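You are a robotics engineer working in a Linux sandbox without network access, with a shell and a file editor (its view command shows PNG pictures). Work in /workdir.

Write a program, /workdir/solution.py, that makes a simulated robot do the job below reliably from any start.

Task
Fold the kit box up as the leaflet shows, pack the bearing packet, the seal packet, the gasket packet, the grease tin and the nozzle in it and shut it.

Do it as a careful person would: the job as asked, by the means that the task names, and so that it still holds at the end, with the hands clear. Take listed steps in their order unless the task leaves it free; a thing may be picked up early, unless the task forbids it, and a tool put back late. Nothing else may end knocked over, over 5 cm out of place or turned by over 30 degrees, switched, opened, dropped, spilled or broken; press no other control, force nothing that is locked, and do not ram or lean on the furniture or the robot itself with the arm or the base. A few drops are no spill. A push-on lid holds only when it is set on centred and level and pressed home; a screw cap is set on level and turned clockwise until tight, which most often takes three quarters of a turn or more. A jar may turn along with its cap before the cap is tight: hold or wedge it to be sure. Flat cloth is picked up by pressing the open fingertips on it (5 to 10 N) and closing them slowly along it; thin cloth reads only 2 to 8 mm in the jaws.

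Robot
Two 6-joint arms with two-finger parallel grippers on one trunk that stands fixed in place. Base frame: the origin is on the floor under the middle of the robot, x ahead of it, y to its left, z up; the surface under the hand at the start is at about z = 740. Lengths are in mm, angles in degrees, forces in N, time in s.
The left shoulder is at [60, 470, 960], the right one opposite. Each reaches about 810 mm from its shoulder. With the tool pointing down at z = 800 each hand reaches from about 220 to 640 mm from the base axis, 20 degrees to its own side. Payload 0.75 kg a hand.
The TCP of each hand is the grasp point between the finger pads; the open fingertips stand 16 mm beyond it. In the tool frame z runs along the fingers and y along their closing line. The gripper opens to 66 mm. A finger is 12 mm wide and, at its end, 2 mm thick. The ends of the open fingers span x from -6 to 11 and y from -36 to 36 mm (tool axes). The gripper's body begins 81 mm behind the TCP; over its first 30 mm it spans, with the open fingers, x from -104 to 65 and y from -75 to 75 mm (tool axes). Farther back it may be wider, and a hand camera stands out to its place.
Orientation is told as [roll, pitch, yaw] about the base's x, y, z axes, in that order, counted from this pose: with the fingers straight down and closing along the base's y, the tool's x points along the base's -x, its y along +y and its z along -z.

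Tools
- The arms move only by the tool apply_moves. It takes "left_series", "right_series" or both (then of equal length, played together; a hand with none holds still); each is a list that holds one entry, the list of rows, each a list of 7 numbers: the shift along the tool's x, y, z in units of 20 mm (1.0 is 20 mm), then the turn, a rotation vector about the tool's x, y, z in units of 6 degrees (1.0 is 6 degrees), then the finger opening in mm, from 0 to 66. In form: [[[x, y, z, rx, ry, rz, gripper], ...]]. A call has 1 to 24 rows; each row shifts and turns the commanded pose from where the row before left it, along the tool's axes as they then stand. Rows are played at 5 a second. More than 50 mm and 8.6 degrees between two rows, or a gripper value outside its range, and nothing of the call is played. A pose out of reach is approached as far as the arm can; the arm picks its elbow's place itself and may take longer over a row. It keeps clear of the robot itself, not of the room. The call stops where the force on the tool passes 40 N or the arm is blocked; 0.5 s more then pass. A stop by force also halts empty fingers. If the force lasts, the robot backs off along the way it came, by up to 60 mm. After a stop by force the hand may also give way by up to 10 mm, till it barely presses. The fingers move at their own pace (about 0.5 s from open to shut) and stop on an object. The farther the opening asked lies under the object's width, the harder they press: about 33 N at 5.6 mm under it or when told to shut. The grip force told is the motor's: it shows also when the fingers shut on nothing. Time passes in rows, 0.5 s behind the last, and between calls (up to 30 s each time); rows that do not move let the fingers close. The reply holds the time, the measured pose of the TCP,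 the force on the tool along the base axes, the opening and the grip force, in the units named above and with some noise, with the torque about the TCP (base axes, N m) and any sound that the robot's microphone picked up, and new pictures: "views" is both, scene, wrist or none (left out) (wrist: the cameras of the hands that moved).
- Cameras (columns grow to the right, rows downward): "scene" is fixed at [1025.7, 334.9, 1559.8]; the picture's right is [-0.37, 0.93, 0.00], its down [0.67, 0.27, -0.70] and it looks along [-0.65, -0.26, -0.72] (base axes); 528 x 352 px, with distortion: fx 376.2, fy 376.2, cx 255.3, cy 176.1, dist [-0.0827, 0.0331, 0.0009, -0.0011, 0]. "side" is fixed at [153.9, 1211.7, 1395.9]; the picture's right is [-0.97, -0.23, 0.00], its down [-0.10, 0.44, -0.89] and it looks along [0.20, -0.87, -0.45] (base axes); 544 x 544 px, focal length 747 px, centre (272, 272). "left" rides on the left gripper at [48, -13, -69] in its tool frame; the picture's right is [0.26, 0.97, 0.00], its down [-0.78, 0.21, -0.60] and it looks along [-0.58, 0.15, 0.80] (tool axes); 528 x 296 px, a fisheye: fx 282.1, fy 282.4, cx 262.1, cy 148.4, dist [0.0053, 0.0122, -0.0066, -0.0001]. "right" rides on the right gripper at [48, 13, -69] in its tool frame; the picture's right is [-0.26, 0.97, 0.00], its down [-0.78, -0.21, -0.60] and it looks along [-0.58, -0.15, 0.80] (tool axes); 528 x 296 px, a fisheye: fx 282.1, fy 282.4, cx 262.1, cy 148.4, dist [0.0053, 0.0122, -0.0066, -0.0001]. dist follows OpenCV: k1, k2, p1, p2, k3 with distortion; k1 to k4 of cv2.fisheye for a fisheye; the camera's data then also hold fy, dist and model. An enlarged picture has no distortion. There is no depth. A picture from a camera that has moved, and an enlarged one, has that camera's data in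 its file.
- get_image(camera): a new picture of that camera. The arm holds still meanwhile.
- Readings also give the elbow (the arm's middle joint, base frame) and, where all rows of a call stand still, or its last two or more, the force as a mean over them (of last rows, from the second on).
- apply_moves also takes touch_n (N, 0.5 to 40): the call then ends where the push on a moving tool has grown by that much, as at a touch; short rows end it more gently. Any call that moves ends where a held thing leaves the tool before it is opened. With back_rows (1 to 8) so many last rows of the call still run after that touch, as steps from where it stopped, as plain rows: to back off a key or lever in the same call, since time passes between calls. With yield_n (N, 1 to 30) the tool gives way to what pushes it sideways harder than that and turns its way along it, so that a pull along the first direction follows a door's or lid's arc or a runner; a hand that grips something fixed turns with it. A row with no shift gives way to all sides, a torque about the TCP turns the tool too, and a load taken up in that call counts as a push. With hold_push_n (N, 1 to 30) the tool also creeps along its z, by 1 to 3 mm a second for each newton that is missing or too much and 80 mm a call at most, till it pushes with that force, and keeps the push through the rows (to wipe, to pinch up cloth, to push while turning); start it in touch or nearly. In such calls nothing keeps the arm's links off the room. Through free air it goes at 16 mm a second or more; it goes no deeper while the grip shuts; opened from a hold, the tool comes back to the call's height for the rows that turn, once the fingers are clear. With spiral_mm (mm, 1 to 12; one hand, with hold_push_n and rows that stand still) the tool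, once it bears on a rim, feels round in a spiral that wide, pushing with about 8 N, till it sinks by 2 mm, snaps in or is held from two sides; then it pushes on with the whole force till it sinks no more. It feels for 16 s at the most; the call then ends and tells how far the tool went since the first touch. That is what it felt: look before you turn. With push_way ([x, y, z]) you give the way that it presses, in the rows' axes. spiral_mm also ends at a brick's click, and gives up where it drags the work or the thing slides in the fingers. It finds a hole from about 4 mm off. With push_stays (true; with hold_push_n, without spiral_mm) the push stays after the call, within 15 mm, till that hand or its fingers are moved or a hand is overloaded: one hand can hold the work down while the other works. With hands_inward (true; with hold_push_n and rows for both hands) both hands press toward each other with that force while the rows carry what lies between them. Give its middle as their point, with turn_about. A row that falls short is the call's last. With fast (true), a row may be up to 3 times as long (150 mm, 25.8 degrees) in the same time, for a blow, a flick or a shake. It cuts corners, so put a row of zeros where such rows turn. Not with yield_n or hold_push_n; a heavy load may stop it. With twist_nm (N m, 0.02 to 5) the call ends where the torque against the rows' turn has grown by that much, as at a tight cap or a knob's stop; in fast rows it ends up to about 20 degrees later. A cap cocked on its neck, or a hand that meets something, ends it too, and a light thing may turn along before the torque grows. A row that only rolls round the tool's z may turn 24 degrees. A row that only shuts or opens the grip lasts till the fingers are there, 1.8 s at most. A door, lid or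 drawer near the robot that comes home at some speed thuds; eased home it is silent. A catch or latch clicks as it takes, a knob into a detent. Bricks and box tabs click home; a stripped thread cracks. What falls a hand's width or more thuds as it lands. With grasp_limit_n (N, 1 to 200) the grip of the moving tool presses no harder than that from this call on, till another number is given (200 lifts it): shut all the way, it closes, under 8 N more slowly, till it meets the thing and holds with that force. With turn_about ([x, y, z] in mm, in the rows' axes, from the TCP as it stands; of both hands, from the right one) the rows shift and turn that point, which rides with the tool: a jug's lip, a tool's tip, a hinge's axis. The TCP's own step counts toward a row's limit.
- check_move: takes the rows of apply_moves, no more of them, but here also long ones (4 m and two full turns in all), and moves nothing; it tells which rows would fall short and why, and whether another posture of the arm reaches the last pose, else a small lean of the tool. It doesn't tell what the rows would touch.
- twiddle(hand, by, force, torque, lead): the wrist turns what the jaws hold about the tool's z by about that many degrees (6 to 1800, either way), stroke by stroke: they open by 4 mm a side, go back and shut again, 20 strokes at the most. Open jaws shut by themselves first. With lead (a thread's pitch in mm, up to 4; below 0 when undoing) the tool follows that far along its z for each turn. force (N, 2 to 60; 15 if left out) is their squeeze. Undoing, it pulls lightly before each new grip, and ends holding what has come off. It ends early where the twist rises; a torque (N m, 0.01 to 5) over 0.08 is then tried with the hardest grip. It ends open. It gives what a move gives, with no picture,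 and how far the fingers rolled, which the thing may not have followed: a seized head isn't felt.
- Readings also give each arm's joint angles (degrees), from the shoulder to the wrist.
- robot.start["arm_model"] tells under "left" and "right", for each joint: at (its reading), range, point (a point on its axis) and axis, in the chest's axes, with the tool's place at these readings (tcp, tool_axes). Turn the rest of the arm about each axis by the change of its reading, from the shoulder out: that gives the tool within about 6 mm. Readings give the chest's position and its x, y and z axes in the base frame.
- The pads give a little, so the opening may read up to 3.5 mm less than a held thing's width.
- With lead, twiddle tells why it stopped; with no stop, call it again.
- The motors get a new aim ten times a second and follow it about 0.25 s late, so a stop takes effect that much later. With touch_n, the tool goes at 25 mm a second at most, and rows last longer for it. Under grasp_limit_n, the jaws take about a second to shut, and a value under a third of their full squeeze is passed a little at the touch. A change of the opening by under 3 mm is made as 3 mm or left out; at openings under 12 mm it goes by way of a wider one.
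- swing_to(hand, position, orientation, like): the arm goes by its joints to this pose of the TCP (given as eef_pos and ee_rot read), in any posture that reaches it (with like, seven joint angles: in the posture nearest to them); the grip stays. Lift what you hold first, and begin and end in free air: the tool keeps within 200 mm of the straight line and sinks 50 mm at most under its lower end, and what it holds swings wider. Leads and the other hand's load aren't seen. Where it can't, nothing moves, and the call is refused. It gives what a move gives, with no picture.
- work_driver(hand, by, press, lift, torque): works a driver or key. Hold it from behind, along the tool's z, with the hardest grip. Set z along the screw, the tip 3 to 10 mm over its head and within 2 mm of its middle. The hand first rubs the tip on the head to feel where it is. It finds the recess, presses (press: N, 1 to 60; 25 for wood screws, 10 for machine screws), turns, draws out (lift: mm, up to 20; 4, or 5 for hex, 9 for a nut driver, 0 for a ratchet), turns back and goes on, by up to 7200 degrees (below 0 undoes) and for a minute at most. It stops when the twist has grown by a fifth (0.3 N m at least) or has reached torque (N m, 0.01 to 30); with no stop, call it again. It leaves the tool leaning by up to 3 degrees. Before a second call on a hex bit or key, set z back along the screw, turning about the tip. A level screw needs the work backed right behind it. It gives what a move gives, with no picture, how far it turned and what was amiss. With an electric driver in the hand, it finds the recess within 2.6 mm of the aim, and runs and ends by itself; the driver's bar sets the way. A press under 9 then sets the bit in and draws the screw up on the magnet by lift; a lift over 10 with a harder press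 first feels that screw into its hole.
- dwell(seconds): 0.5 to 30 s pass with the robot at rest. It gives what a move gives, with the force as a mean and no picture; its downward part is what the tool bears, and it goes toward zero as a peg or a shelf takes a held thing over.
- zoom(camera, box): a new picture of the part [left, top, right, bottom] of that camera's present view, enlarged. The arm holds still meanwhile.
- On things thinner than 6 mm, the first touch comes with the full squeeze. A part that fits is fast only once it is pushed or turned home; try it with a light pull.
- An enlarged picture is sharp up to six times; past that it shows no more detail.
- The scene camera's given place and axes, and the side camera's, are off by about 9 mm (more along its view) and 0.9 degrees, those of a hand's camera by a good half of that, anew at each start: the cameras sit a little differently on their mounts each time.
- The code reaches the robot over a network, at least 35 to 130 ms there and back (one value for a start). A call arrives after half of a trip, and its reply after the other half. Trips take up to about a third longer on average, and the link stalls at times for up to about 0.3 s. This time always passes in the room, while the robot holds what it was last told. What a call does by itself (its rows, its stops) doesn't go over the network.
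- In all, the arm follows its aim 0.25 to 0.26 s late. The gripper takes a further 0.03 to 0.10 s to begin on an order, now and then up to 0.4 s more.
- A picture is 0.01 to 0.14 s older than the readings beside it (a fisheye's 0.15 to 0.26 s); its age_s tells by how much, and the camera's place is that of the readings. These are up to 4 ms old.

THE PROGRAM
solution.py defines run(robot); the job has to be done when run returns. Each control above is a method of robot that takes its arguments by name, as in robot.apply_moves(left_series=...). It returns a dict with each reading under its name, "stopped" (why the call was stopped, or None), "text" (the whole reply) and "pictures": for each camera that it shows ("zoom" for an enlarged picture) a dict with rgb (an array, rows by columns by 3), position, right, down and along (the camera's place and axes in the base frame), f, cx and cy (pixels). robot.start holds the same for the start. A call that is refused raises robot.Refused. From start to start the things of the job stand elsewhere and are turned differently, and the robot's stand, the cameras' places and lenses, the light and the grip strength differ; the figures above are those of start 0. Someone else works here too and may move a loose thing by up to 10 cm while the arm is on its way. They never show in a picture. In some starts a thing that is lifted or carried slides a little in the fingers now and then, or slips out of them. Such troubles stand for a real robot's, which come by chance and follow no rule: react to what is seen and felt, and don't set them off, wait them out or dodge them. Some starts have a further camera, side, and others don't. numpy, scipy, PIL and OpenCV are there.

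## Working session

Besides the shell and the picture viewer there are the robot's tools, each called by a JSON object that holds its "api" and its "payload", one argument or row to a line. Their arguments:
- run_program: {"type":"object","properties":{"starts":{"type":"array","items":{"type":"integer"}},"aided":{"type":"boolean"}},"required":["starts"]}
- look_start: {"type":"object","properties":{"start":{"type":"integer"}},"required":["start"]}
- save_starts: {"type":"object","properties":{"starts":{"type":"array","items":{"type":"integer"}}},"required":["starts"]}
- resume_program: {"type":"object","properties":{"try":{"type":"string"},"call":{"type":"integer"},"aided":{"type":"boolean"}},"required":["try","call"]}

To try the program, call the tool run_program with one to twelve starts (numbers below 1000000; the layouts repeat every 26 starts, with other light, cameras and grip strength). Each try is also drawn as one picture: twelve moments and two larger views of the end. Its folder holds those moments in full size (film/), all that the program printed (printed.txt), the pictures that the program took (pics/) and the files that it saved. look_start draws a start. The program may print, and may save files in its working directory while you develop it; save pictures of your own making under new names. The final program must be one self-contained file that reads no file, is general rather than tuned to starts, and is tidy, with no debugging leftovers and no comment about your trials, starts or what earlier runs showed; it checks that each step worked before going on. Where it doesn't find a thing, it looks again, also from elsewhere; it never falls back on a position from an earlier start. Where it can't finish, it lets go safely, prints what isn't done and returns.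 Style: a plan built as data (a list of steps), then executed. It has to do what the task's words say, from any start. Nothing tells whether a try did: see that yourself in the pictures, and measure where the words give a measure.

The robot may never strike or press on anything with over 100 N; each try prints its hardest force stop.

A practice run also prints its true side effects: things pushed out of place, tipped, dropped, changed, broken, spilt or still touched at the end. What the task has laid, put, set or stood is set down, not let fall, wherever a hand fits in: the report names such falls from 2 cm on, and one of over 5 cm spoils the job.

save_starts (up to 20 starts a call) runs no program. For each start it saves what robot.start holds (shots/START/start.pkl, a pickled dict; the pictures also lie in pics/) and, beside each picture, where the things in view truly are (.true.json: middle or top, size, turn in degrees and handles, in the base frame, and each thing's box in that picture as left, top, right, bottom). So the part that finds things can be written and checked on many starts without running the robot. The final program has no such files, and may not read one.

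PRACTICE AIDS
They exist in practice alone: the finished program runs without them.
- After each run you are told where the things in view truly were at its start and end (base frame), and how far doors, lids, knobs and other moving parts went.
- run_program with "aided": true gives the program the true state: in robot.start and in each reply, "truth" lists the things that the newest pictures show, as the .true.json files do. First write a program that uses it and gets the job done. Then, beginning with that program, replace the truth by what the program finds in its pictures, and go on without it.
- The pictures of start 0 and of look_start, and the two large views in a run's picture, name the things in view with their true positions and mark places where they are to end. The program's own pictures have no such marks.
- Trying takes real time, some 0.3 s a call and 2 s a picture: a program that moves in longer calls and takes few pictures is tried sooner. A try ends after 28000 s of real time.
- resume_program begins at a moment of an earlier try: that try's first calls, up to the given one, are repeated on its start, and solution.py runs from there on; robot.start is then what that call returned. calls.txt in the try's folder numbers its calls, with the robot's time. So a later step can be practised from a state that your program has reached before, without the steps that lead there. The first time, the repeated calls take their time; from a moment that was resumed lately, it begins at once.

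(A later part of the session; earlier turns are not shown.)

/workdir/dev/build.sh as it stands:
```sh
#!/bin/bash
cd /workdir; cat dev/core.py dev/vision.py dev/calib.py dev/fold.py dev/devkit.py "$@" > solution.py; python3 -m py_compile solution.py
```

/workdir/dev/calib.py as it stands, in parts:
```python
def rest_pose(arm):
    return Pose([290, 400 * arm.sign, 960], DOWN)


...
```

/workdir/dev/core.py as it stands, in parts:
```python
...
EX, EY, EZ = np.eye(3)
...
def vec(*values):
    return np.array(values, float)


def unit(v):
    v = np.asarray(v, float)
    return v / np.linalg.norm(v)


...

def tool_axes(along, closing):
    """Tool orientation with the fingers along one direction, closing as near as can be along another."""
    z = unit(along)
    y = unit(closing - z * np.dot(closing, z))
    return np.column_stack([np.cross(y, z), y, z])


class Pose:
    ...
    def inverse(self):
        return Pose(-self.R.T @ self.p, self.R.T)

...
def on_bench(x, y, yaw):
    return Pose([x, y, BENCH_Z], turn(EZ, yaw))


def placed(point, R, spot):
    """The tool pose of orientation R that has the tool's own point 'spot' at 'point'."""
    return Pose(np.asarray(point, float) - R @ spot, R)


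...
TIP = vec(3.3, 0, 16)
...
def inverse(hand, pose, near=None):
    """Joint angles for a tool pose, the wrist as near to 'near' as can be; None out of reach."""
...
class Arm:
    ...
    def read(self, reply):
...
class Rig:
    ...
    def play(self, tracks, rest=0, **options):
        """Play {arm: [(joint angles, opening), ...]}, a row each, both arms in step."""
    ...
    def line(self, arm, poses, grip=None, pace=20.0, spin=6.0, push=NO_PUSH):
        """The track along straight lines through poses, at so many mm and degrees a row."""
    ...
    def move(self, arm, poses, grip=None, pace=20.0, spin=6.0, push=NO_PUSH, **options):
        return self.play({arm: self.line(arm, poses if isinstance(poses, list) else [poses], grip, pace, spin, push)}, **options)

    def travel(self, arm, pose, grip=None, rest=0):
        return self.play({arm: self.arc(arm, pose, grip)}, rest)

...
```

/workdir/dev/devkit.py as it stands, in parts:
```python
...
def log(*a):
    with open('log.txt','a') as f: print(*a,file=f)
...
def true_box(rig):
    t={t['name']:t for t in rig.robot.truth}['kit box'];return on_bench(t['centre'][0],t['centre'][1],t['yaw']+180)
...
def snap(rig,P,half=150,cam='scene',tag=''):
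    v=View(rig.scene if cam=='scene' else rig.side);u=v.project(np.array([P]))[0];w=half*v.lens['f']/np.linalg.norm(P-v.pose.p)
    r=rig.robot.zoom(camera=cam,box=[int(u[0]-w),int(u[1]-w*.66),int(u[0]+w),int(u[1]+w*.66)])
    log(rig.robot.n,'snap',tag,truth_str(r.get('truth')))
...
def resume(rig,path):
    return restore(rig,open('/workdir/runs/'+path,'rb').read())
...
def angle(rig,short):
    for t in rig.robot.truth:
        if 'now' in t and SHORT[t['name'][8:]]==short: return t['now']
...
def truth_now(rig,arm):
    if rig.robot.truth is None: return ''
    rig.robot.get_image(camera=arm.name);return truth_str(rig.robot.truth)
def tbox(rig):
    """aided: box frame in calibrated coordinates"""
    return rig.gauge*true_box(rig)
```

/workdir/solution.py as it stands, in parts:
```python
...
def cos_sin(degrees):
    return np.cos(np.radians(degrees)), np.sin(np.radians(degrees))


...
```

```bash
cd /workdir; cat dev/fold.py dev/devkit.py tmp/e.py
```

```text
# ---------------------------------------------------------------- folding a flap that lies on the bench

CARD = 3.0
RECESS = np.tan(np.radians(5.8))
HOVER = 75.0


def cos_sin(degrees):
    return np.cos(np.radians(degrees)), np.sin(np.radians(degrees))


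def rest_angle(peak):
    """The angle that a crease springs back to."""
    return 0.6 * max(peak - 12, 0)


class Straddle:
    """A hand over a crease: one fingertip presses the panel inside it, the other works the flap.

    The crease's frame has x toward the flap's free edge. The hand rolls about the pressing fingertip."""

    def __init__(self, arm, crease, width, flip):
        self.arm, self.crease, self.width, self.flip = arm, crease, width, flip

    def pose(self, inside, roll, opening, height=CARD):
        R = self.crease.R @ turn(EY, -roll) @ tool_axes(-EZ, self.flip * EX)
        return placed(self.crease(vec(-inside, 0, height)), R, TIP - self.flip * EY * opening / 2)

    def opening(self, inside, roll, angle):
        """The opening at which the outer finger holds the flap at this angle."""
        (c, s), (cr, sr) = cos_sin(angle), cos_sin(roll)
        edge = vec(inside + self.width * c + s * CARD / 2, self.width * s - (1 + c) * CARD / 2)
        at_edge = edge @ (cr, sr) - RECESS * max(edge @ (-sr, cr), 0)
        at_tip = (inside * s + CARD / 2 * (1 + c)) / max(s * cr - c * sr, 1e-3) if angle - roll < 175 else 0
        return max(at_edge, at_tip) if angle > roll + 80 else at_edge

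    def track(self, rig, inside, stages, press, lead=0.0):
        return rig.line(self.arm, [self.pose(inside, roll, opening) for roll, opening in stages],
                        [float(np.clip(opening - lead, 0, 66)) for _, opening in stages], pace=8, spin=4.5, push=-press * EZ)


def opening_stages(roll, start, end):
    return [(roll, w) for w in np.linspace(start, end, int(abs(end - start) / 5) + 2)[1:]]


def land(rig, hand, inside, roll, press):
    rig.move(hand.arm, hand.pose(inside, roll, 66, 12), 66)
    rig.play({hand.arm: hand.track(rig, inside, [(roll, 66)], 0)})
    rig.play({hand.arm: hand.track(rig, inside, [(roll, 66)], press)})


def leave(rig, hand, inside, roll, opening):
    rig.play({hand.arm: hand.track(rig, inside, opening_stages(roll, opening, 66) + [(0, 66)], 8)})
    rig.move(hand.arm, [hand.pose(inside, 0, 66), hand.pose(inside, 0, 66, HOVER)], 66)


def raise_flap(rig, hand, inside, upright=True):
    """Catch the flat flap's edge, roll it up, and close the fingers on it till it stands."""
    arm, press = hand.arm, 20
    span = hand.width + inside
    land(rig, hand, inside, -2.5, press)
    rig.play({arm: hand.track(rig, inside, [(-2.5, span - 1)], press, lead=25)}, rest=4, grasp_limit_n=9)
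    caught = arm.width
    log("  caught", caught, span)
    if abs(caught - span) > 7:
        leave(rig, hand, inside, -2.5, caught)
        return False
    stages = [(roll, hand.opening(inside, roll, roll * span / hand.width + 3) - 1) for roll in np.arange(0, 37, 4.0)]
    rig.play({arm: [(q, arm.grip, push) for q, _, push in hand.track(rig, inside, stages, press)]})
    log("  rolled", arm.width, stages[-1][1] + caught - span + 1)
    if arm.width < stages[-1][1] + caught - span - 7:
        leave(rig, hand, inside, 36, arm.width)
        return False
    if upright:
        stages = opening_stages(36, arm.width, min(span + 2, 66)) + [(-2.5, min(span + 2, 66))]
        rig.play({arm: hand.track(rig, inside, stages, press)}, grasp_limit_n=22)
        stages = [(roll, hand.opening(inside, roll, angle)) for roll, angle in np.linspace((-2.5, 22), (25, 105), 12)]
        rig.play({arm: hand.track(rig, inside, stages, press, lead=1.5)})
        log("  upright", arm.width, stages[-1][1], truth_now(rig, arm))
    leave(rig, hand, inside, 25 if upright else 36, arm.width)
    return True


def overfold_flap(rig, hand, inside, peak):
    """Press a standing flap over to the angle 'peak'."""
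    arm, press = hand.arm, 18
    land(rig, hand, inside, 1, press)
    last = min(peak, 160)
    stages = [(15, 62), (30, 55)] + [(30, hand.opening(inside, 30, angle)) for angle in np.linspace(100, last, 8)]
    if peak > last:
        stages += [(roll, stages[-1][1]) for roll in (20, 10, 0, -5)]
    rig.play({arm: hand.track(rig, inside, stages, press, lead=2.5)}, rest=1, grasp_limit_n=200)
    log("  over", arm.width, stages[-1][1], truth_now(rig, arm))
    rig.play({arm: hand.track(rig, inside, [(30, arm.width)], press / 2)})
    leave(rig, hand, inside, 30, arm.width)


# ---------------------------------------------------------------- DEV ONLY
import pickle, time, os
np.set_printoptions(precision=1, suppress=True, linewidth=220)
def log(*a):
    with open('log.txt','a') as f: print(*a,file=f)
SHORT={'left side':'LS','right side':'RS','left front ear':'LFE','right front ear':'RFE','left back ear':'LBE','right back ear':'RBE','front wall':'FW','wall top':'WT','inner wall':'IW','back wall':'BW','lid':'LID','left lid wing':'LW','right lid wing':'RW','lid flap':'FL'}
def truth_str(tr):
    o=[]
    for t in tr or []:
        if t['name']=='kit box': o.insert(0,f"box{[int(v) for v in t['centre']]} y{wrap(t['yaw']+180):.0f} t{t['tilt']}")
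        elif 'now' in t and abs(t['now'])>=1: o.append(f"{SHORT[t['name'][8:]]}={t['now']:.0f}")
    return ' '.join(o[:1]+sorted(o[1:]))
class Spy:
    """wraps the robot, counts calls, keeps replies"""
    def __init__(s,robot): s.r=robot;s.start=robot.start;s.Refused=robot.Refused;s.n=0;s.calls=[];s.truth=robot.start.get('truth')
    def __getattr__(s,name):
        def f(**kw):
            r=getattr(s.r,name)(**kw);s.n+=1;s.truth=r.get('truth',s.truth)
            s.calls.append((name,kw,{k:v for k,v in r.items() if k!='pictures'}))
            if name in('apply_moves','swing_to','dwell'):
                ex=[x for x in r['text'].split('\n') if not x.startswith(('left_','right_','chest','t:','left joints','right joints'))]
                if ex or r['stopped']: log('   !!',s.n,r['stopped'] or '',*[e[:170] for e in ex])
            return r
        return f
def true_box(rig):
    t={t['name']:t for t in rig.robot.truth}['kit box'];return on_bench(t['centre'][0],t['centre'][1],t['yaw']+180)
def show(rig,arm,tag='',spot=(0,0,0),box=None):
    box=box or true_box(rig);P=arm.pose();T=arm.target();inv=box.inverse()
    log(rig.robot.n,tag,arm.name[0],'at',inv(P(spot)),'e',inv.R@(P(spot)-T(spot)),'F',inv.R@arm.force,'w',arm.width,'|',truth_str(rig.robot.truth))
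def snap(rig,P,half=150,cam='scene',tag=''):
    v=View(rig.scene if cam=='scene' else rig.side);u=v.project(np.array([P]))[0];w=half*v.lens['f']/np.linalg.norm(P-v.pose.p)
    r=rig.robot.zoom(camera=cam,box=[int(u[0]-w),int(u[1]-w*.66),int(u[0]+w),int(u[1]+w*.66)])
    log(rig.robot.n,'snap',tag,truth_str(r.get('truth')))
def pic(rig,arm,tag=''):
    r=rig.robot.get_image(camera=arm.name);p=r['pictures'][arm.name]
    log(rig.robot.n,'pic',tag,arm.name[0],truth_str(r.get('truth')))
    rig.shots.append((rig.robot.n,arm.name,p,arm.pose()*arm.mount(),arm.pose(),arm.width,r.get('truth')))
def checkpoint(rig,name,extra=None):
    rig.take(rig.robot.dwell(seconds=0.5))
    st={a.name:{k:((v.p,v.R) if isinstance(v,Pose) else v) for k,v in a.__dict__.items()} for a in rig.arms}
    pickle.dump((st,rig.scene,rig.side,rig.robot.n,extra),open(f'ck_{name}.pkl','wb'));log('CHECKPOINT',name,'call',rig.robot.n)
def restore(rig,blob):
    st,rig.scene,rig.side,rig.robot.n,extra=pickle.loads(blob)
    for a in rig.arms:
        a.__dict__.update(st[a.name]);a.command=Pose(*a.command)
    return extra
def dev_rig(robot):
    rig=Rig(Spy(robot));rig.shots=[]
    rig.scene=robot.start['pictures'].get('scene');rig.side=robot.start['pictures'].get('side');return rig
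def finish(rig):
    pickle.dump(rig.robot.calls,open('calls.pkl','wb'))
    pickle.dump([(n,h,p,(c.p,c.R),(t.p,t.R),w,tr) for n,h,p,c,t,w,tr in rig.shots],open('shots.pkl','wb'))
def run(robot):
    rig=dev_rig(robot)
    try: experiment(rig)
    except Exception:
        import traceback;log(traceback.format_exc())
    finish(rig)
def resume(rig,path):
    return restore(rig,open('/workdir/runs/'+path,'rb').read())
def lean(toward,deg):
    """fingers' direction: down, pointing by deg toward a horizontal direction"""
    return unit(np.asarray(toward,float))*np.sin(np.radians(deg))-EZ*np.cos(np.radians(deg))
def ramp(rig,goals,n=3,rest=1,**kw):
    """goals {arm:(pose,grip,push)} reached together in n rows"""
    tracks={}
    for arm,(pose,grip,push) in goals.items():
        here,q=arm.target(),arm.goal;step=(pose or here).minus(here);tr=[]
        for i in range(1,n+1):
            q=arm.solve(here.nudged(step*i/n),q)
            if q is None: raise Failed('reach')
            tr.append((q,float(arm.grip+(grip-arm.grip)*i/n),arm.push+(push-arm.push)*i/n))
        tracks[arm]=tr
    return rig.play(tracks,rest,**kw)
def angle(rig,short):
    for t in rig.robot.truth:
        if 'now' in t and SHORT[t['name'][8:]]==short: return t['now']
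def moved(rig,box0,true0):
    """calibrated box frame after the true box moved"""
    return box0*true0.inverse()*true_box(rig)
def truth_now(rig,arm):
    if rig.robot.truth is None: return ''
    rig.robot.get_image(camera=arm.name);return truth_str(rig.robot.truth)
def tbox(rig):
    """aided: box frame in calibrated coordinates"""
    return rig.gauge*true_box(rig)
def experiment(rig):
    place=resume(rig,'009_start0/ck_cal.pkl');rig.gauge=on_bench(*place)*true_box(rig).inverse()
    L,R=rig.left,rig.right
    for s in (-1,1):
        def hand(): return Straddle(L,tbox(rig)*Pose([86.5*s,45,0],turn(EZ,90-90*s)),46.7,s)
        h=hand();rig.travel(L,h.pose(14,0,66,HOVER),66)
        ok=raise_flap(rig,h,14);log('raise',ok,truth_now(rig,L))
        h=hand();rig.move(L,h.pose(34,0,66,HOVER))
        overfold_flap(rig,h,34,138);log('over',truth_now(rig,L))
    snap(rig,tbox(rig).p,200)
    checkpoint(rig,'sides',(rig.gauge.p,rig.gauge.R))
```

```bash
cd /workdir; cat dev/vision.py dev/calib.py
```

```text
# ---------------------------------------------------------------- cameras

class View:
    """A picture with its camera's lens and pose."""

    def __init__(self, picture, pose=None):
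        self.rgb = picture["rgb"]
        self.lens = {key: picture.get(key) for key in ("f", "fy", "cx", "cy", "dist", "model")}
        self.pose = pose or Pose(picture["position"], np.column_stack([picture[k] for k in ("right", "down", "along")]))

    def project(self, points, pose=None):
        pose, lens = pose or self.pose, self.lens
        x, y, z = np.moveaxis((points - pose.p) @ pose.R, -1, 0)
        k = lens["dist"]
        if lens["model"] == "fisheye":
            radius = np.hypot(x, y) + 1e-9
            angle = np.minimum(np.arctan2(radius, z), 1.6)
            scale = angle * (1 + k[0] * angle**2 + k[1] * angle**4 + k[2] * angle**6 + k[3] * angle**8) / radius
            x, y = x * scale, y * scale
        else:
            x, y = x / np.maximum(z, 1), y / np.maximum(z, 1)
            if k is not None:
                r2 = np.minimum(x * x + y * y, 2)
                scale = 1 + k[0] * r2 + k[1] * r2**2 + k[4] * r2**3
                x, y = (x * scale + 2 * k[2] * x * y + k[3] * (r2 + 2 * x * x),
                        y * scale + k[2] * (r2 + 2 * y * y) + 2 * k[3] * x * y)
        return np.stack([lens["cx"] + lens["f"] * x, lens["cy"] + (lens["fy"] or lens["f"]) * y], -1)


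def sample(image, pixels, outside=None):
    """The image's values at an array of pixels."""
    grid = np.clip(pixels, -1e4, 1e4).astype("f4").reshape(len(pixels), -1, 2)
    border = {"borderMode": cv2.BORDER_REPLICATE} if outside is None else {"borderValue": (outside,) * 3}
    return cv2.remap(image, grid, None, cv2.INTER_LINEAR, **border).reshape(pixels.shape[:-1] + image.shape[2:])


def peaks(response, offsets, reach):
    """For each row of edge responses the offset and the height of its best peak, near ones preferred."""
    k = np.clip(np.argmax(response * np.exp(-0.5 * (offsets / reach) ** 2), 1), 1, len(offsets) - 2)
    before, at, after = (response[np.arange(len(k)), k + d] for d in (-1, 0, 1))
    shift = np.clip(0.5 * (before - after) / np.minimum(before - 2 * at + after, -1e-6), -1, 1)
    return offsets[k] + shift * (offsets[1] - offsets[0]), at * (before > 0) * (after > 0)


def normals(view, points, ahead, pose):
    """Pixels of edge points, and the unit normals there (to the right of the way ahead)."""
    pixels = view.project(points, pose)
    way = view.project(ahead, pose) - pixels
    way /= np.linalg.norm(way, axis=1, keepdims=True) + 1e-9
    return pixels, np.column_stack([-way[:, 1], way[:, 0]])


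def refine(error, start, prior, weights, scale, steps):
    """Robust Gauss-Newton from 'start' with the prior information 'prior' about zero; gives the data's information too."""
    x = start
    for _ in range(3):
        miss = error(x)
        slopes = np.column_stack([(error(x + e) - miss) / e.sum() for e in np.diag(steps)])
        weight = weights / (1 + (miss / scale) ** 2) / scale**2
        information = slopes.T @ (slopes * weight[:, None])
        x = x - np.linalg.solve(information + prior, slopes.T @ (weight * miss) + prior @ x)
    return x, information, error(x)


def finger_edges(width):
    """Points along the fingertips' outline in the tool frame, and points a little farther along it."""
    points, ahead = [], []
    for s in (-1, 1):
        y = s * (width / 2 - 0.15)
        for a, b, count in (((14.1, y + s * 15.25, -14), (8.15, y + s * 2, 16), 14), ((8.15, y, 16), (-1.6, y, 16), 5),
                            ((-1.6, y, 16), (-16.2, y + s * 4.1, -24), 12)):
            way = vec(*b) - a
            points += [a + way * share for share in np.linspace(0.12, 0.88, count)]
            ahead += [p + 0.01 * s * way for p in points[-count:]]
    return np.array(points), np.array(ahead)


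def fit_fingers(view, mount, width):
    """The camera's offset from 'mount' that lays the fingertips' outline on the picture, with its information."""
    points, ahead = finger_edges(width)
    light = cv2.GaussianBlur(view.rgb.max(2).astype("f4"), (0, 0), 0.8)
    soft = cv2.GaussianBlur(np.minimum(light, 130), (0, 0), 2.5)
    tries = [np.r_[mount.R @ (a, b, c), 0, 0, 0] for a in np.arange(-12, 13, 2.0) for b in np.arange(-12, 13, 2.0)
             for c in np.arange(-28, 29, 4.0)]

    def contrast(x):
        pixels, normal = normals(view, points, ahead, mount.nudged(x))
        return np.mean(sample(soft, pixels + 3 * normal) - sample(soft, pixels - 3 * normal))

    x = max(tries, key=contrast)
    prior = np.diag(vec(15, 15, 15, 0.6, 0.6, 0.6) ** -2)
    for reach in (12, 6, 3, 3):
        pixels, normal = normals(view, points, ahead, mount.nudged(x))
        offsets = np.arange(-reach, reach + 0.1, 0.5)
        profile = sample(light, pixels[:, None] + offsets[:, None] * normal[:, None])
        shift, height = peaks(ndimage.gaussian_filter1d(profile, 2, axis=1, order=1), offsets, reach)
        found = pixels + shift[:, None] * normal
        x, information, miss = refine(lambda y: np.sum((view.project(points, mount.nudged(y)) - found) * normal, 1),
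                                      x, prior, height > 4, reach / 4, [0.05] * 6)
    return x, information, np.mean((np.abs(miss) < 1) & (height > 4))


# ---------------------------------------------------------------- the flat blank

OUTLINE = [[(0, 180), (30, 180), (32, 183), (63, 183), (65, 180), (80.7, 180), (83, 135.3), (83, 128.5), (87.7, 128.5)],
           [(89.6, 128.5), (89.6, 137.7), (121.5, 137.7), (131.5, 118), (131.5, 78.5), (133.2, 78.5), (133.2, -78.7), (131.5, -78.7),
            (131.5, -113), (121.5, -132.7), (89.6, -132.7)],
           [(90, -137), (100.5, -146.5), (111, -160), (121, -178), (121, -260.6), (82.3, -275.3), (82.3, -282.6),
            (77, -282.6), (65.7, -321.5), (0, -321.5)]]
CUTS = [[(87.7, 128.5), (87.7, 84)], [(89.6, 84), (89.6, 128.5)], [(89.6, -132.7), (89.6, -84)], [(86.5, -84), (86.5, -129)],
        [(29.2, 72.5), (65.8, 72.5), (65.8, 77.2), (29.2, 77.2), (29.2, 72.5)]]


def blank_edges(lines):
    points, ahead = [], []
    for line in lines:
        for a, b in zip(line, line[1:]):
            way = vec(*b, 3) - vec(*a, 3)
            count = int(np.linalg.norm(way) / 4)
            for share in (np.arange(count) + 0.5) / max(count, 1):
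                p = vec(*a, 3) + way * share
                points += [p, p * (-1, 1, 1)]
                ahead += [p - 0.5 * unit(way), (p + 0.5 * unit(way)) * (-1, 1, 1)]
    return np.array(points), np.array(ahead)


def dark_mask(rgb):
    dark = (cv2.GaussianBlur(rgb.max(2), (0, 0), 1) < 55).astype("u1")
    return cv2.dilate(cv2.morphologyEx(dark, cv2.MORPH_OPEN, np.ones((7, 7), "u1")), np.ones((9, 9), "u1"))


def fit_blank(view, camera, doubt):
    """The camera's pose in the flat blank's frame, starting from 'camera', with its information and the edge points found."""
    brown = cv2.GaussianBlur(view.rgb[..., 0].astype("f4") - view.rgb[..., 2], (0, 0), 0.7)
    brown /= np.percentile(brown, 92)
    hidden = dark_mask(view.rgb).astype("f4")
    x, prior = np.zeros(6), np.diag(doubt**-2.0)
    for reach, blur in ((50, 3), (35, 3), (20, 2), (12, 1.5), (8, 1), (4, 0.7), (3, 0.7), (3, 0.7)):
        points, ahead = blank_edges(OUTLINE + (CUTS if reach < 10 else []))
        pixels, normal = normals(view, points, ahead, camera.nudged(x))
        offsets = np.arange(-reach, reach + 0.1, 0.5)
        grid = pixels[:, None] + offsets[:, None] * normal[:, None]
        response = -5 * blur * ndimage.gaussian_filter1d(sample(brown, grid), 2 * blur, axis=1, order=1)
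        shift, height = peaks(response * (sample(hidden, grid, 1) == 0), offsets, reach)
        found = pixels + shift[:, None] * normal
        x, information, miss = refine(lambda y: np.sum((view.project(points, camera.nudged(y)) - found) * normal, 1),
                                      x, prior, height > 0.25, reach / 4, [0.05] * 6)
    good = (height > 0.25) & (np.abs(miss) < 1.2)
    return camera.nudged(x), information, good.sum(), good.sum() / max(1, np.sum(sample(hidden, pixels, 1) == 0))


def find_blank(views):
    """The flat blank's place and turn from fixed cameras, and how well its shape fits there."""
    step = 3.0
    xs, ys = np.meshgrid(np.arange(0, 950, step), np.arange(-700, 700, step), indexing="ij")
    votes = 0
    for view in views:
        top = sample(view.rgb, view.project(np.dstack([xs, ys, xs * 0 + BENCH_Z + 2])), 0).astype("f4")
        red, green, blue = np.moveaxis(top, -1, 0)
        votes = votes + 1.0 * ((red > 1.05 * green) & (red > 1.3 * blue) & (red > 70)) - 1.0 * ((green > 1.08 * red) & (green > 60))
    half = np.array(sum(OUTLINE, []), float)
    shape = np.vstack([half, half[::-1] * (-1, 1)]) + (0, 70)
    best = (-1,)
    for yaw in range(-180, 180, 3):
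        inside = np.zeros((201, 201), "u1")
        cv2.fillPoly(inside, [np.round((shape @ turn(EZ, yaw)[:2, :2].T)[:, ::-1] / step * 8 + 800).astype("i4")], 1, shift=3)
        rim = cv2.dilate(inside, np.ones((13, 13), "u1")) - inside
        kernel = inside.astype("f4") - rim
        score = cv2.filter2D(votes.astype("f4"), -1, kernel, borderType=cv2.BORDER_CONSTANT) / np.abs(kernel).sum()
        i, j = np.unravel_index(np.argmax(score), score.shape)
        if score[i, j] > best[0]:
            best = (score[i, j], vec(xs[i, j], ys[i, j], 0) + turn(EZ, yaw) @ vec(0, 70, 0), yaw)
    return vec(best[1][0], best[1][1], best[2]), best[0] / len(views)


# ---------------------------------------------------------------- calibration

ERROR_DOUBT = vec(1.2, 1, 1, 3, 2.5, 4, 10, 10, 10, 0.6, 0.6, 0.6, 0.08, 0.1, 0.15, 0.2, 0.2, 0.3)
ERROR_MEAN = np.r_[np.zeros(12), 0.06, 0.03, 0.1, 0.12, 0.1, 0.35]
LOOK_SLOP = vec(0.8, 0.8, 0.8, 0.2, 0.2, 0.2)


def whitener(information, slop):
    return np.linalg.cholesky(np.linalg.inv(np.linalg.inv(information + 1e-4 * np.eye(len(slop))) + np.diag(slop**2))).T


def solve_errors(arms, place, looks, fingers):
    """Both arms' joint offsets, camera mounts and play, and the blank's place, from all looks at the blank so far."""
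    def misses(x):
        errors = dict(zip(arms, x[3:].reshape(2, 18)))
        parts = [(x[:3] - place) / (40, 40, 10)] + [(errors[arm] - ERROR_MEAN) / ERROR_DOUBT for arm in arms]
        parts += [white @ (errors[arm][6:12] - offset) for arm, offset, white in fingers]
        from_bench = on_bench(*x[:3]).inverse()
        for arm, reading, side, camera, white in looks:
            e = errors[arm]
            parts.append(white @ (from_bench * forward(arm.name, reading + e[:6] - e[12:] * side) * arm.mount(e)).minus(camera))
        return np.concatenate(parts)

    fit = least_squares(misses, np.r_[place, arms[0].errors, arms[1].errors], loss="soft_l1", f_scale=2, max_nfev=8)
    for arm, errors in zip(arms, fit.x[3:].reshape(2, 18)):
        arm.errors = errors
    return fit.x[:3], fit.fun[-6 * len(looks):].reshape(-1, 6)


def rest_pose(arm):
    return Pose([290, 400 * arm.sign, 960], DOWN)


def look_pose(arm, point, distance, heading, slant, roll=0.0):
    """A tool pose whose camera sees 'point' above the fingertips, from 'distance' away."""
    R = turn(EZ, heading) @ turn(EY, slant) @ turn(EX, roll) @ DOWN
    mount = arm.mount()
    return Pose(point - R @ (mount.p + distance * mount.R @ unit(vec(0, -0.1, 1))), R)


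CALIBRATION_LOOKS = [(0, 0, 300, 0), (-55, -10, 260, 12), (-110, -5, 240, -10), (-150, -25, 230, 15), (-60, -25, 215, -20),
                     (20, -15, 230, 10)]


def calibrate(rig):
    for arm in rig.arms:
        rig.swing(arm, rest_pose(arm))
    place, score = find_blank([View(rig.robot.get_image(camera="scene")["pictures"]["scene"])])
    log("blank", place, score)
    looks, fingers = [], []
    for arm in rig.arms:
        for k, (heading, slant, distance, roll) in enumerate(CALIBRATION_LOOKS):
            box = on_bench(*place)
            point = max((box(vec(0, y, 0)) for y in (20, -130)), key=lambda p: p[1] * arm.sign)
            for tilt in range(0, 60, 5):
                pose = look_pose(arm, point, distance, heading * arm.sign, slant, roll * arm.sign)
                pose = pose.about(point, np.cross(EZ, unit((point - vec(60, 470 * arm.sign, 0)) * (1, 1, 0))), -tilt)
                if arm.solve(pose, np.zeros(6)) is not None:
                    break
            rig.travel(arm, pose, 66, rest=1)
            view = View(rig.robot.get_image(camera=arm.name)["pictures"][arm.name])
            if k == 0:
                offset, information, share = fit_fingers(view, arm.mount(np.zeros(18)), arm.width)
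                fingers.append((arm, offset, whitener(information, vec(0.3, 0.3, 0.3, 0.1, 0.1, 0.1))))
                arm.errors[6:12] = offset
                log("fingers", offset, share)
            doubt = vec(15, 15, 15, 4, 4, 4) / (1 + k)**0.5
            camera, information, count, share = fit_blank(view, box.inverse() * arm.pose() * arm.mount(), doubt)
            log("look", k, tilt, pose.p, count, round(share, 2), camera.minus(box.inverse() * arm.pose() * arm.mount()), "track", arm.pose().minus(pose))
            if count > 60 and share > 0.5:
                looks.append((arm, arm.reading, arm.side, camera, whitener(information, LOOK_SLOP)))
                place, misses = solve_errors(rig.arms, place, looks, fingers)
        rig.travel(arm, rest_pose(arm))
        log(arm.name, place, arm.errors.round(2).tolist(), misses.std())
    return place
```

View /workdir/start0/pics/000_scene.png

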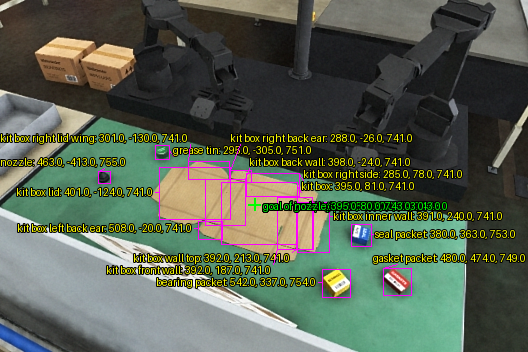

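```bash
cd /workdir; cat runs/021_start0/log.txt; echo; cat runs/017_start0/log.txt | head -60
```

```text
  caught 59.8 60.7
  rolled 36.5 55.23185017215607
raise False box[397, 80, 742] y2 t0 RS=9
  over 19.8 24.326339162377483 box[397, 78, 741] y2 t0 RS=7
over box[400, 78, 742] y1 t0 RS=7
  caught 57.6 60.7
  rolled 34.2 53.03185017215607
raise False box[397, 79, 742] y2 t0 RS=7
  over 22.1 24.326339162377483 box[399, 81, 741] y2 t0 RS=7
over box[398, 79, 742] y2 t0 RS=7
70 snap  box[398, 79, 742] y2 t0 RS=7
CHECKPOINT sides call 71

33 touch g 0.0 w 65.9 A [-72.1   0.1   4.2] B [-138.     0.5    1.2] F [-0.5  2.2  8. ] 
36 == stroke 0 g 9.0 w 60.8 A [-73.9   1.1   2.7] B [-134.7    1.4    0.2] F [-5.5  2.6 28.3] box[395, 81, 741] y2 t0
37 r10 g 6.2 w 60.2 A [-73.2   1.1   3. ] B [-132.5    1.4   13.6] F [-8.8 12.  29.1] 
39 r20 g 6.8 w 58.6 A [-72.8   0.4   3. ] B [-127.8    0.6   23.1] F [-10.5  13.7  30.5] box[395, 80, 741] y2 t0 RS=30
40 r30 g 6.0 w 57.0 A [-71.2  -1.7   3. ] B [-120.8   -1.6   31.2] F [-9.9 13.3 30.6] 
42 r40 g 7.6 w 54.4 A [-70.3  -3.7   3.1] B [-112.7   -3.5   37.2] F [-11.4  14.8  32.1] box[398, 78, 741] y2 t0 RS=53
44 back g 0.3 w 63.0 A [-71.   -2.3   2.8] B [-133.9   -1.8    0.1] F [ 4.3 -7.8 12.1] box[398, 79, 741] y2 t0 RS=22
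46 == stroke 1 g 7.2 w 54.7 A [-73.8  -0.9   2.4] B [-128.4   -0.    -0.1] F [-1.7  0.5 19.8] box[396, 80, 741] y2 t0 RS=22
47 r10 g 6.0 w 52.5 A [-73.5  -1.2   3. ] B [-125.2   -0.4   12.1] F [-7.4 10.2 27.4] 
49 r20 g 8.2 w 49.9 A [-73.   -1.5   2.9] B [-119.9   -0.8   19.8] F [-6.8  9.2 28.9] box[396, 80, 741] y2 t0 RS=53
50 r30 g 6.7 w 46.4 A [-72.6  -2.1   3. ] B [-113.    -1.6   25.9] F [-9.2 12.2 31. ] 
52 r40 g 6.1 w 42.9 A [-70.8  -4.4   3.3] B [-104.2   -3.9   30.3] F [-11.3  14.1  32.5] box[399, 78, 741] y2 t0 RS=80
54 back g 0.9 w 55.0 A [-73.9  -3.2   2.9] B [-128.8   -2.4    0.3] F [ 3.4 -8.8 11.1] box[399, 79, 741] y2 t0 RS=28
56 == stroke 2 g 3.9 w 35.8 A [-75.7  -2.1   2.4] B [-111.4   -1.6    0.5] F [-0.5 -0.5 18.6] box[398, 79, 741] y2 t0 RS=52
57 r10 g 2.5 w 15.0 A [-75.3  -2.5   3. ] B [-90.1  -2.4   5.5] F [-0.2  0.9 21.2] 
CHECKPOINT a call 58
60 vert g 2.6 w 12.8 A [-74.7  -2.4   2.8] B [-87.5  -2.3   2.8] F [ 0.5 -5.2 14.2] box[398, 79, 741] y2 t0 RS=83
62 pinch g 32.7 w 1.9 A [-81.2  -1.3   2.9] B [-83.1  -1.3   2.9] F [ 5.5 -7.7 12.5] box[400, 80, 741] y2 t0 RS=89
64 over0 g 32.7 w 1.9 A [-81.9  -0.6   2.9] B [-83.8  -0.6   2.9] F [-2.5  3.3 13.6] box[400, 80, 741] y2 t0 RS=89
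67 open g 1.3 w 45.4 A [-75.9   0.9   3.2] B [-121.3    0.8    2.8] F [ 5.4 -5.6  6.4] box[404, 81, 741] y1 t0 RS=49
69 pinch g 33.3 w 1.9 A [-95.    0.8   2.7] B [-96.9   0.9   2.7] F [-10.4  11.2  30.8] box[387, 79, 741] y1 t0 RS=91
71 30s g 32.8 w 1.9 A [-92.6  -1.1   2.8] B [-94.5  -1.1   2.8] F [-6.4  6.  27.3] box[389, 78, 741] y1 t0 RS=90
73 open g 1.0 w 45.4 A [-81.1  -0.6   3.1] B [-126.5   -0.3    2.9] F [ 4.8 -6.8  5.9] box[398, 78, 741] y1 t0 RS=52
76 over15 g 33.3 w 1.9 A [-92.7  -2.7   2.8] B [-94.5  -2.6   3.4] F [-8.1  7.9 19.8] box[389, 75, 741] y1 t0 RS=104
79 open g 1.7 w 45.1 A [-77.5   1.5   3.2] B [-122.6    1.5    3. ] F [ 6.2 -5.8  6.8] box[394, 78, 741] y1 t0 RS=56
82 over30 g 32.8 w 2.6 A [-87.6  -5.1   2.8] B [-89.9  -5.1   4.1] F [-9.8  7.  20.8] box[394, 72, 741] y2 t0 RS=113
85 open g 1.3 w 45.8 A [-77.7   1.    3. ] B [-123.5    1.1    2.8] F [ 5.4 -6.   5.7] box[398, 76, 741] y1 t0 RS=61
88 over40 g 32.8 w 4.2 A [-83.2  -8.7   2.8] B [-86.5  -8.7   5.4] F [-9.   5.6 21.9] box[398, 66, 741] y2 t0 RS=119
91 open g 1.1 w 45.4 A [-76.1   0.5   3. ] B [-121.5    0.5    2.6] F [ 5.  -5.3  6.9] box[399, 72, 741] y1 t0 RS=66
94 30s g 33.4 w 1.9 A [-94.7  -0.5   2.6] B [-96.6  -0.5   2.7] F [-7.8  5.5 27. ] box[387, 70, 741] y1 t0 RS=91
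97 up g 0.1 w 65.9 A [-72.5  -1.9  70.8] B [-138.4   -1.8   70.9] F [ 0.   0.9 -3.6] box[407, 67, 742] y0 t0 RS=66
98 snap  box[407, 67, 742] y0 t0 RS=66
CHECKPOINT b call 99
```

```bash
cd /workdir; cut -c1-200 runs/020_start0/log.txt | awk -F'|' '{print $1 "|" $2}' | cut -c1-190 | tail -32; python3 - <<'E'
import pickle
c=pickle.load(open('runs/021_start0/calls.pkl','rb'))
for n,kw,r in c[:8]:
    print(n,len(kw.get('left_series',[[]])[0]),r['t'],r['left_eef_pos'],r['left_ee_rot'],r['left_width'],r['left_gripper_force'],r['left_wrist_force'])
E
```

```text
104 hold r at [ 43.5 -52.4   3.2] e [-1.5  2.6 -0.3] F [ 2.8  3.  16.8] w 0.0 | box[406, 66, 741] y0 t0 RS=66
106 ready l at [-113.4   45.5   35.2] e [ 1.6  0.5 -0.8] F [ 1.3 -0.7  2.7] w 65.9 | box[406, 66, 741] y0 t0 RS=66
108 al70 l at [-102.7   43.2   36.3] e [-1.8 -1.8 -0.4] F [-4.   3.6  1.4] w 65.9 | box[406, 66, 741] y0 t0 RS=74
110 al80 l at [-97.5  43.4  37.6] e [-3.  -1.6 -1.1] F [-5.   3.8  1.6] w 65.9 | box[406, 66, 741] y0 t0 RS=81
112 al90 l at [-91.3  43.4  38.3] e [-3.3 -1.6 -1.2] F [-5.5  3.9  2. ] w 65.9 | box[406, 66, 741] y0 t0 RS=89
114 al105 l at [-83.3  42.8  37.6] e [-5.2 -2.2 -1. ] F [-6.7  3.4  1.8] w 65.9 | box[406, 66, 741] y0 t0 RS=100
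116 al120 l at [-75.1  42.9  35.3] e [-6.3 -2.1  0.1] F [-6.5  3.7  3.1] w 65.9 | box[406, 66, 741] y0 t0 RS=114
118 al135 l at [-64.7  42.6  29. ] e [-4.  -2.4 -0.5] F [-7.1  4.1  4.7] w 65.9 | box[406, 66, 741] y0 t0 RS=133
120 released l at [-114.8   43.4   43.1] e [ 0.2 -1.6  1.1] F [ 4.9 -4.1 -3.1] w 65.9 | box[406, 66, 741] y0 t0 RS=71
122 ready l at [-116.2   43.6   36.3] e [-1.2 -1.4  0.3] F [ 0.9 -0.7  2.6] w 65.9 | box[406, 66, 741] y0 t0 RS=71
129 al135 l at [-65.   42.5  30. ] e [-4.3 -2.5  0.5] F [-7.2  3.7  4.5] w 65.9 | box[406, 65, 741] y0 t0 RS=132
131 al150 l at [-60.9  42.6  25.2] e [-6.6 -2.4  3.4] F [-8.8  7.4  9.9] w 65.9 | box[406, 65, 741] y0 t0 RBE=-14 RFE=-14 RS=142
133 released l at [-115.    43.8   42.6] e [-0.  -1.2  0.6] F [ 4.1 -3.4 -2.2] w 65.9 | box[406, 65, 741] y0 t0 RBE=-2 RFE=-2 RS=78
135 ready l at [-115.7   45.    35.9] e [-0.7  0.  -0.1] F [ 0.6 -0.6  1.8] w 65.9 | box[406, 65, 741] y0 t0 RBE=-2 RFE=-2 RS=78
142 al135 l at [-64.7  42.7  29.7] e [-4.1 -2.3  0.3] F [-7.3  4.6  3.5] w 65.9 | box[406, 65, 741] y0 t0 RBE=-2 RFE=-2 RS=132
144 al150 l at [-60.6  42.9  24.6] e [-6.2 -2.1  2.8] F [-10.7   9.9  12.4] w 65.9 | box[406, 65, 741] y0 t0 RBE=-17 RFE=-17 RS=143
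146 al160 l at [-58.   42.7  21.5] e [-6.7 -2.3  5.6] F [-11.3   9.6  16. ] w 65.9 | box[406, 65, 741] y0 t0 RBE=-33 RFE=-33 RS=148
148 al170 l at [-55.   42.5  15.5] e [-5.6 -2.5  5.9] F [-9.9  8.  13.3] w 65.9 | box[406, 65, 741] y0 t0 RBE=-72 RFE=-72 RS=159
150 released l at [-114.5   43.6   42.9] e [ 0.5 -1.4  0.9] F [ 4.2 -3.  -3. ] w 65.9 | box[406, 65, 741] y0 t0 RBE=-34 RFE=-34 RS=88
153 drag1 r at [ 43.2 -53.9   3.2] e [-1.8  1.1 -0.3] F [-0.7 -2.8 12.5] w 0.0 | box[406, 65, 741] y0 t0 RBE=-34 RFE=-34 RS=88
154 drag2 r at [ 43.1 -54.    3.2] e [-1.9  1.  -0.3] F [-1.7 -2.4 11.4] w 0.0 | box[406, 65, 741] y0 t0 RBE=-34 RFE=-34 RS=88
155 drag3 r at [ 43.1 -54.    3.2] e [-1.9  1.  -0.3] F [ 1.3 -0.1 11.4] w 0.0 | box[406, 65, 741] y0 t0 RBE=-34 RFE=-34 RS=88
156 drag4 r at [ 43.  -54.    3.3] e [-2.   1.  -0.2] F [ 2.1  2.5 11.9] w 0.0 | box[406, 65, 741] y0 t0 RBE=-34 RFE=-34 RS=88
157 drag5 r at [ 42.5 -54.3   3.2] e [-2.5  0.7 -0.3] F [ 2.4  2.2 12.4] w 0.0 | box[405, 65, 741] y0 t0 RBE=-34 RFE=-34 RS=88
158 drag6 r at [ 42.3 -54.7   3.4] e [-2.7  0.3 -0.1] F [ 2.   2.5 11.8] w 0.0 | box[405, 64, 741] y0 t0 RBE=-34 RFE=-34 RS=88
159 drag7 r at [ 41.7 -55.1   3.2] e [-3.3 -0.1 -0.3] F [ 3.3  3.4 13.1] w 0.0 | box[404, 64, 741] y0 t0 RBE=-34 RFE=-34 RS=88
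CHECKPOINT b call 160|
apply_moves 13 64.5 [283.2, 105.7, 831.1] [2.4, -2.8, -90.6] 65.9 0.0 [-3.3, 5.2, 1.1]
apply_moves 4 66.0 [281.1, 108.7, 765.7] [4.4, -2.5, -90.2] 65.9 0.0 [1.1, -0.9, 1.3]
apply_moves 2 67.0 [280.3, 109.2, 758.4] [4.4, -2.4, -90.2] 65.9 0.1 [-1.9, 2.2, 8.0]
apply_moves 7 69.0 [280.3, 108.7, 758.0] [4.6, -2.6, -90.3] 65.9 0.0 [2.3, -0.4, 28.7]
apply_moves 5 70.6 [283.2, 109.2, 758.0] [4.3, -2.2, -90.7] 59.8 9.5 [-6.5, 7.0, 24.4]
apply_moves 10 73.2 [311.5, 114.5, 760.3] [-31.1, -2.2, -88.5] 36.5 0.0 [-6.0, 8.6, 23.9]
apply_moves 17 77.2 [284.1, 107.6, 759.8] [2.4, -3.2, -90.4] 65.9 0.1 [4.4, -4.7, 2.4]
apply_moves 7 79.2 [283.9, 107.4, 832.1] [2.8, -2.8, -90.4] 65.9 0.0 [0.6, -0.6, -3.1]
```

```bash
cd /workdir; python3 - <<'E'
s=open('dev/core.py').read()
s=s.replace('''def tool_axes(along, closing):
    """Tool orientation with the fingers along one direction, closing as near as can be along another."""
    z = unit(along)
    y = unit(closing - z * np.dot(closing, z))
    return np.column_stack([np.cross(y, z), y, z])''','''def cos_sin(degrees):
    return np.cos(np.radians(degrees)), np.sin(np.radians(degrees))


def tool_axes(along, eye):
    """Tool orientation with the fingers along one direction and the camera's side toward another."""
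    z = unit(along)
    x = unit(eye - z * np.dot(eye, z))
    return np.column_stack([x, np.cross(z, x), z])''')
open('dev/core.py','w').write(s)
E
cat > dev/fold.py <<'E'


# ---------------------------------------------------------------- folding a flap that lies on the bench

CARD = 3.0
RECESS = 5.8
HOVER = 75.0
LEVEL = -3.5


def rest_angle(peak):
    """The angle that a crease springs back to."""
    return 0.6 * max(peak - 12, 0)


class Straddle:
    """A hand over a crease: one fingertip presses the panel inside it, the other works the flap.

    The hand rolls about the pressing fingertip, which stands 'inside' mm from the crease."""

    def __init__(self, rig, arm, crease, out, eye, width):
        self.rig, self.arm, self.crease, self.out, self.eye, self.width = rig, arm, crease, out, eye, width
        self.inside = self.roll = 0.0

    def pose(self, roll, opening, height=CARD):
        c, s = cos_sin(roll)
        tip = self.crease - self.inside * self.out + height * EZ
        return placed(tip + (c * self.out + s * EZ) * opening / 2, tool_axes(s * self.out - c * EZ, self.eye), TIP)

    def edge(self, roll, angle):
        """The flap's outer corner, across the jaws and up the fingers from the pressing fingertip."""
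        (c, s), (cr, sr) = cos_sin(angle), cos_sin(roll)
        corner = vec(self.inside + self.width * c + s * CARD / 2, self.width * s - (1 + c) * CARD / 2)
        return corner @ (cr, sr), corner @ (-sr, cr)

    def opening(self, roll, angle):
        """The opening at which the outer finger holds the flap at this angle."""
        across, up = self.edge(roll, angle)
        at_edge = across - np.tan(np.radians(RECESS)) * max(up, 0)
        if angle < roll + 80:
            return at_edge
        c, s = cos_sin(angle)
        return max(at_edge, (self.inside * s + CARD / 2 * (1 + c)) / max(cos_sin(angle - roll)[1], 0.05))

    def carried(self, roll, angle):
        """The angle to which rolling takes a flap that was caught at 'angle' and doesn't slide on the finger."""
        angles = np.arange(angle, 110)
        ups = [self.edge(roll, a)[1] for a in angles]
        return float(np.interp(self.edge(LEVEL, angle)[1], ups, angles))

    def go(self, stages, press, lead=0.0, inward=0.0, **options):
        """Move through (roll, opening) stages; the fingers are told 'lead' mm less than the opening."""
        self.roll = stages[-1][0]
        track = self.rig.line(self.arm, [self.pose(*stage) for stage in stages],
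                              [float(np.clip(opening - lead, 0, 66)) for _, opening in stages],
                              pace=8, spin=4.5, push=-press * EZ - inward * self.out)
        return self.rig.play({self.arm: track}, **options)

    def land(self, inside, press):
        self.inside = inside
        self.rig.move(self.arm, self.pose(LEVEL, 66, 12), 66)
        self.go([(LEVEL, 66)], 0)
        self.go([(LEVEL, 66)], press)

    def release(self, press=8):
        """Open the fingers about the pressing one, and roll back."""
        openings = np.linspace(self.arm.width, 66, int((66 - self.arm.width) / 5) + 2)[1:]
        self.go([(self.roll, opening) for opening in openings] + [(LEVEL, 66)], press)

    def lift(self, height):
        self.rig.move(self.arm, [self.pose(LEVEL, 66), self.pose(0, 66, height)], 66)

    def stroke(self, angle, press, squeeze, inward):
        """Catch the edge of the flap that rests at 'angle' and roll it up; gives the angle reached, or None at a slip."""
        span = self.opening(LEVEL, angle)
        self.go([(LEVEL, span)], press, lead=10, inward=inward, rest=4, grasp_limit_n=squeeze)
        slack = self.arm.width - span
        log("  caught", self.arm.width, round(span, 1), self.rig.reply[self.arm.name + "_gripper_force"])
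        stages = [(roll, self.opening(roll, self.carried(roll, angle))) for roll in np.arange(0, 37, 4.0)]
        self.go(stages, press, lead=10, inward=inward)
        held = self.arm.width > stages[-1][1] + slack - 6
        log("  rolled", self.arm.width, round(stages[-1][1] + slack, 1), self.rig.reply[self.arm.name + "_gripper_force"],
            round(self.carried(36, angle)), truth_now(self.rig, self.arm))
        return self.carried(36, angle) if held else None
E
cat > tmp/e.py <<'E'
def experiment(rig):
    place=resume(rig,'009_start0/ck_cal.pkl');rig.gauge=on_bench(*place)*true_box(rig).inverse()
    L,R=rig.left,rig.right
    for arm,pt,out,eye,w,nm,G,inw in ((L,(-86.5,45),(-1,0),(0,1),46.7,'RS',9,4),(L,(86.5,45),(1,0),(0,1),46.7,'LS',13,4),
                   (R,(-82.3,-220),(-1,0),(0,-1),38.7,'RW',13,0),(R,(82.3,-220),(1,0),(0,-1),38.7,'LW',13,6),(R,(0,-282.6),(0,-1),(-1,0),38.9,'FL',16,0)):
        if nm=='RW': rig.travel(L,rest_pose(L))
        b=tbox(rig);h=Straddle(rig,arm,b(vec(*pt,0)),b.R@vec(*out,0),b.R@vec(*eye,0),w);h.inside=61-w
        rig.travel(arm,h.pose(0,66,HOVER),66);log(nm,G,inw)
        h.land(61-w,24);a=0
        for k in range(2):
            h.stroke(a,24,G,inw);h.release();log('  rest',truth_now(rig,arm));a=angle(rig,nm)
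        h.lift(HOVER)
    snap(rig,tbox(rig).p,250)
E
dev/build.sh tmp/e.py
```

```text
(no output)
```

{"api": "resume_program", "payload": {
  "try": "009_start0",
  "call": 31,
  "aided": true
}}

```text
start 0: the program ran to its end; ended at 208 s after 77 calls; force stops 3, the hardest at 50 N; side effects: none; picture: runs/022_start0/film.png
truly, at the start (base frame, mm): kit box middle [395.0, 81.0, 741.0], turned -178.0 degrees; bearing packet middle [542.0, 337.0, 754.0], turned 144.0 degrees; kit box inside top [395.0, 80.0, 743.0], turned -178.0 degrees; seal packet middle [380.0, 363.0, 753.0], turned 2.0 degrees; gasket packet middle [480.0, 474.0, 749.0], turned 61.0 degrees; grease tin middle [295.0, -305.0, 751.0], turned -36.0 degrees; nozzle middle [463.0, -413.0, 755.0], turned -95.0 degrees; kit box back wall middle [398.0, -24.0, 741.0], turned to -0.0 degrees (shut 90.0, open 0.0); kit box right back ear middle [288.0, -26.0, 741.0], turned to 0.0 degrees (shut 90.0, open 0.0); kit box lid middle [401.0, -124.0, 741.0], turned to 0.0 degrees (shut 90.0, open 0.0); kit box right lid wing middle [301.0, -130.0, 741.0], turned to 0.0 degrees (shut 90.0, open 0.0); kit box inner wall middle [391.0, 240.0, 741.0], turned to 0.0 degrees (shut 90.0, open 0.0); kit box right side middle [285.0, 78.0, 741.0], turned to 0.0 degrees (shut 90.0, open 0.0); kit box wall top middle [392.0, 213.0, 741.0], turned to -0.0 degrees (shut 90.0, open 0.0); kit box left back ear middle [508.0, -20.0, 741.0], turned to 0.0 degrees (shut 90.0, open 0.0); kit box front wall middle [392.0, 187.0, 741.0], turned to -0.0 degrees (shut 90.0, open 0.0)
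truly, at the end (base frame, mm): kit box middle [391.0, 94.0, 742.0], turned -177.0 degrees; bearing packet middle [542.0, 337.0, 754.0], turned 144.0 degrees; kit box inside top [391.0, 93.0, 743.0], turned -177.0 degrees; seal packet middle [380.0, 363.0, 753.0], turned 2.0 degrees; gasket packet middle [480.0, 474.0, 749.0], turned 61.0 degrees; grease tin middle [295.0, -305.0, 751.0], turned -36.0 degrees; nozzle middle [463.0, -413.0, 755.0], turned -95.0 degrees; kit box lid flap middle [408.0, -205.0, 747.0], turned to 16.2 degrees (shut 90.0, open 0.0); kit box lid middle [402.0, -111.0, 741.0], turned to 0.0 degrees (shut 90.0, open 0.0); kit box right lid wing middle [303.0, -119.0, 745.0], turned to 9.9 degrees (shut 90.0, open 0.0); kit box left lid wing middle [502.0, -108.0, 745.0], turned to 10.3 degrees (shut 90.0, open 0.0); kit box back wall middle [397.0, -11.0, 742.0], turned to -0.0 degrees (shut 90.0, open 0.0); kit box right back ear middle [287.0, -16.0, 742.0], turned to 0.0 degrees (shut 90.0, open 0.0); kit box left back ear middle [507.0, -4.0, 742.0], turned to 0.1 degrees (shut 90.0, open 0.0); kit box inner wall middle [383.0, 253.0, 742.0], turned to 0.0 degrees (shut 90.0, open 0.0); kit box wall top middle [384.0, 226.0, 742.0], turned to 0.0 degrees (shut 90.0, open 0.0)
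truly, parts that move: kit box back wall turns from 90 (shut) to 0 (open) degrees: -0 at the start, -0.1 to -0 on the way, -0 at the end; kit box right back ear turns from 90 (shut) to 0 (open) degrees: 0 at the start, 0 to 0 on the way, 0 at the end; kit box lid turns from 90 (shut) to 0 (open) degrees: 0 at the start, 0 to 0.1 on the way, 0 at the end; kit box right lid wing turns from 90 (shut) to 0 (open) degrees: 0 at the start, 0 to 49.9 on the way, 9.9 at the end; kit box inner wall turns from 90 (shut) to 0 (open) degrees: 0 at the start, 0 to 0 on the way, 0 at the end; kit box right side turns from 90 (shut) to 0 (open) degrees: 0 at the start, 0 to 0.1 on the way, 0 at the end; kit box wall top turns from 90 (shut) to 0 (open) degrees: -0 at the start, -0 to -0 on the way, 0 at the end; kit box left back ear turns from 90 (shut) to 0 (open) degrees: 0 at the start, 0 to 0.1 on the way, 0.1 at the end
```

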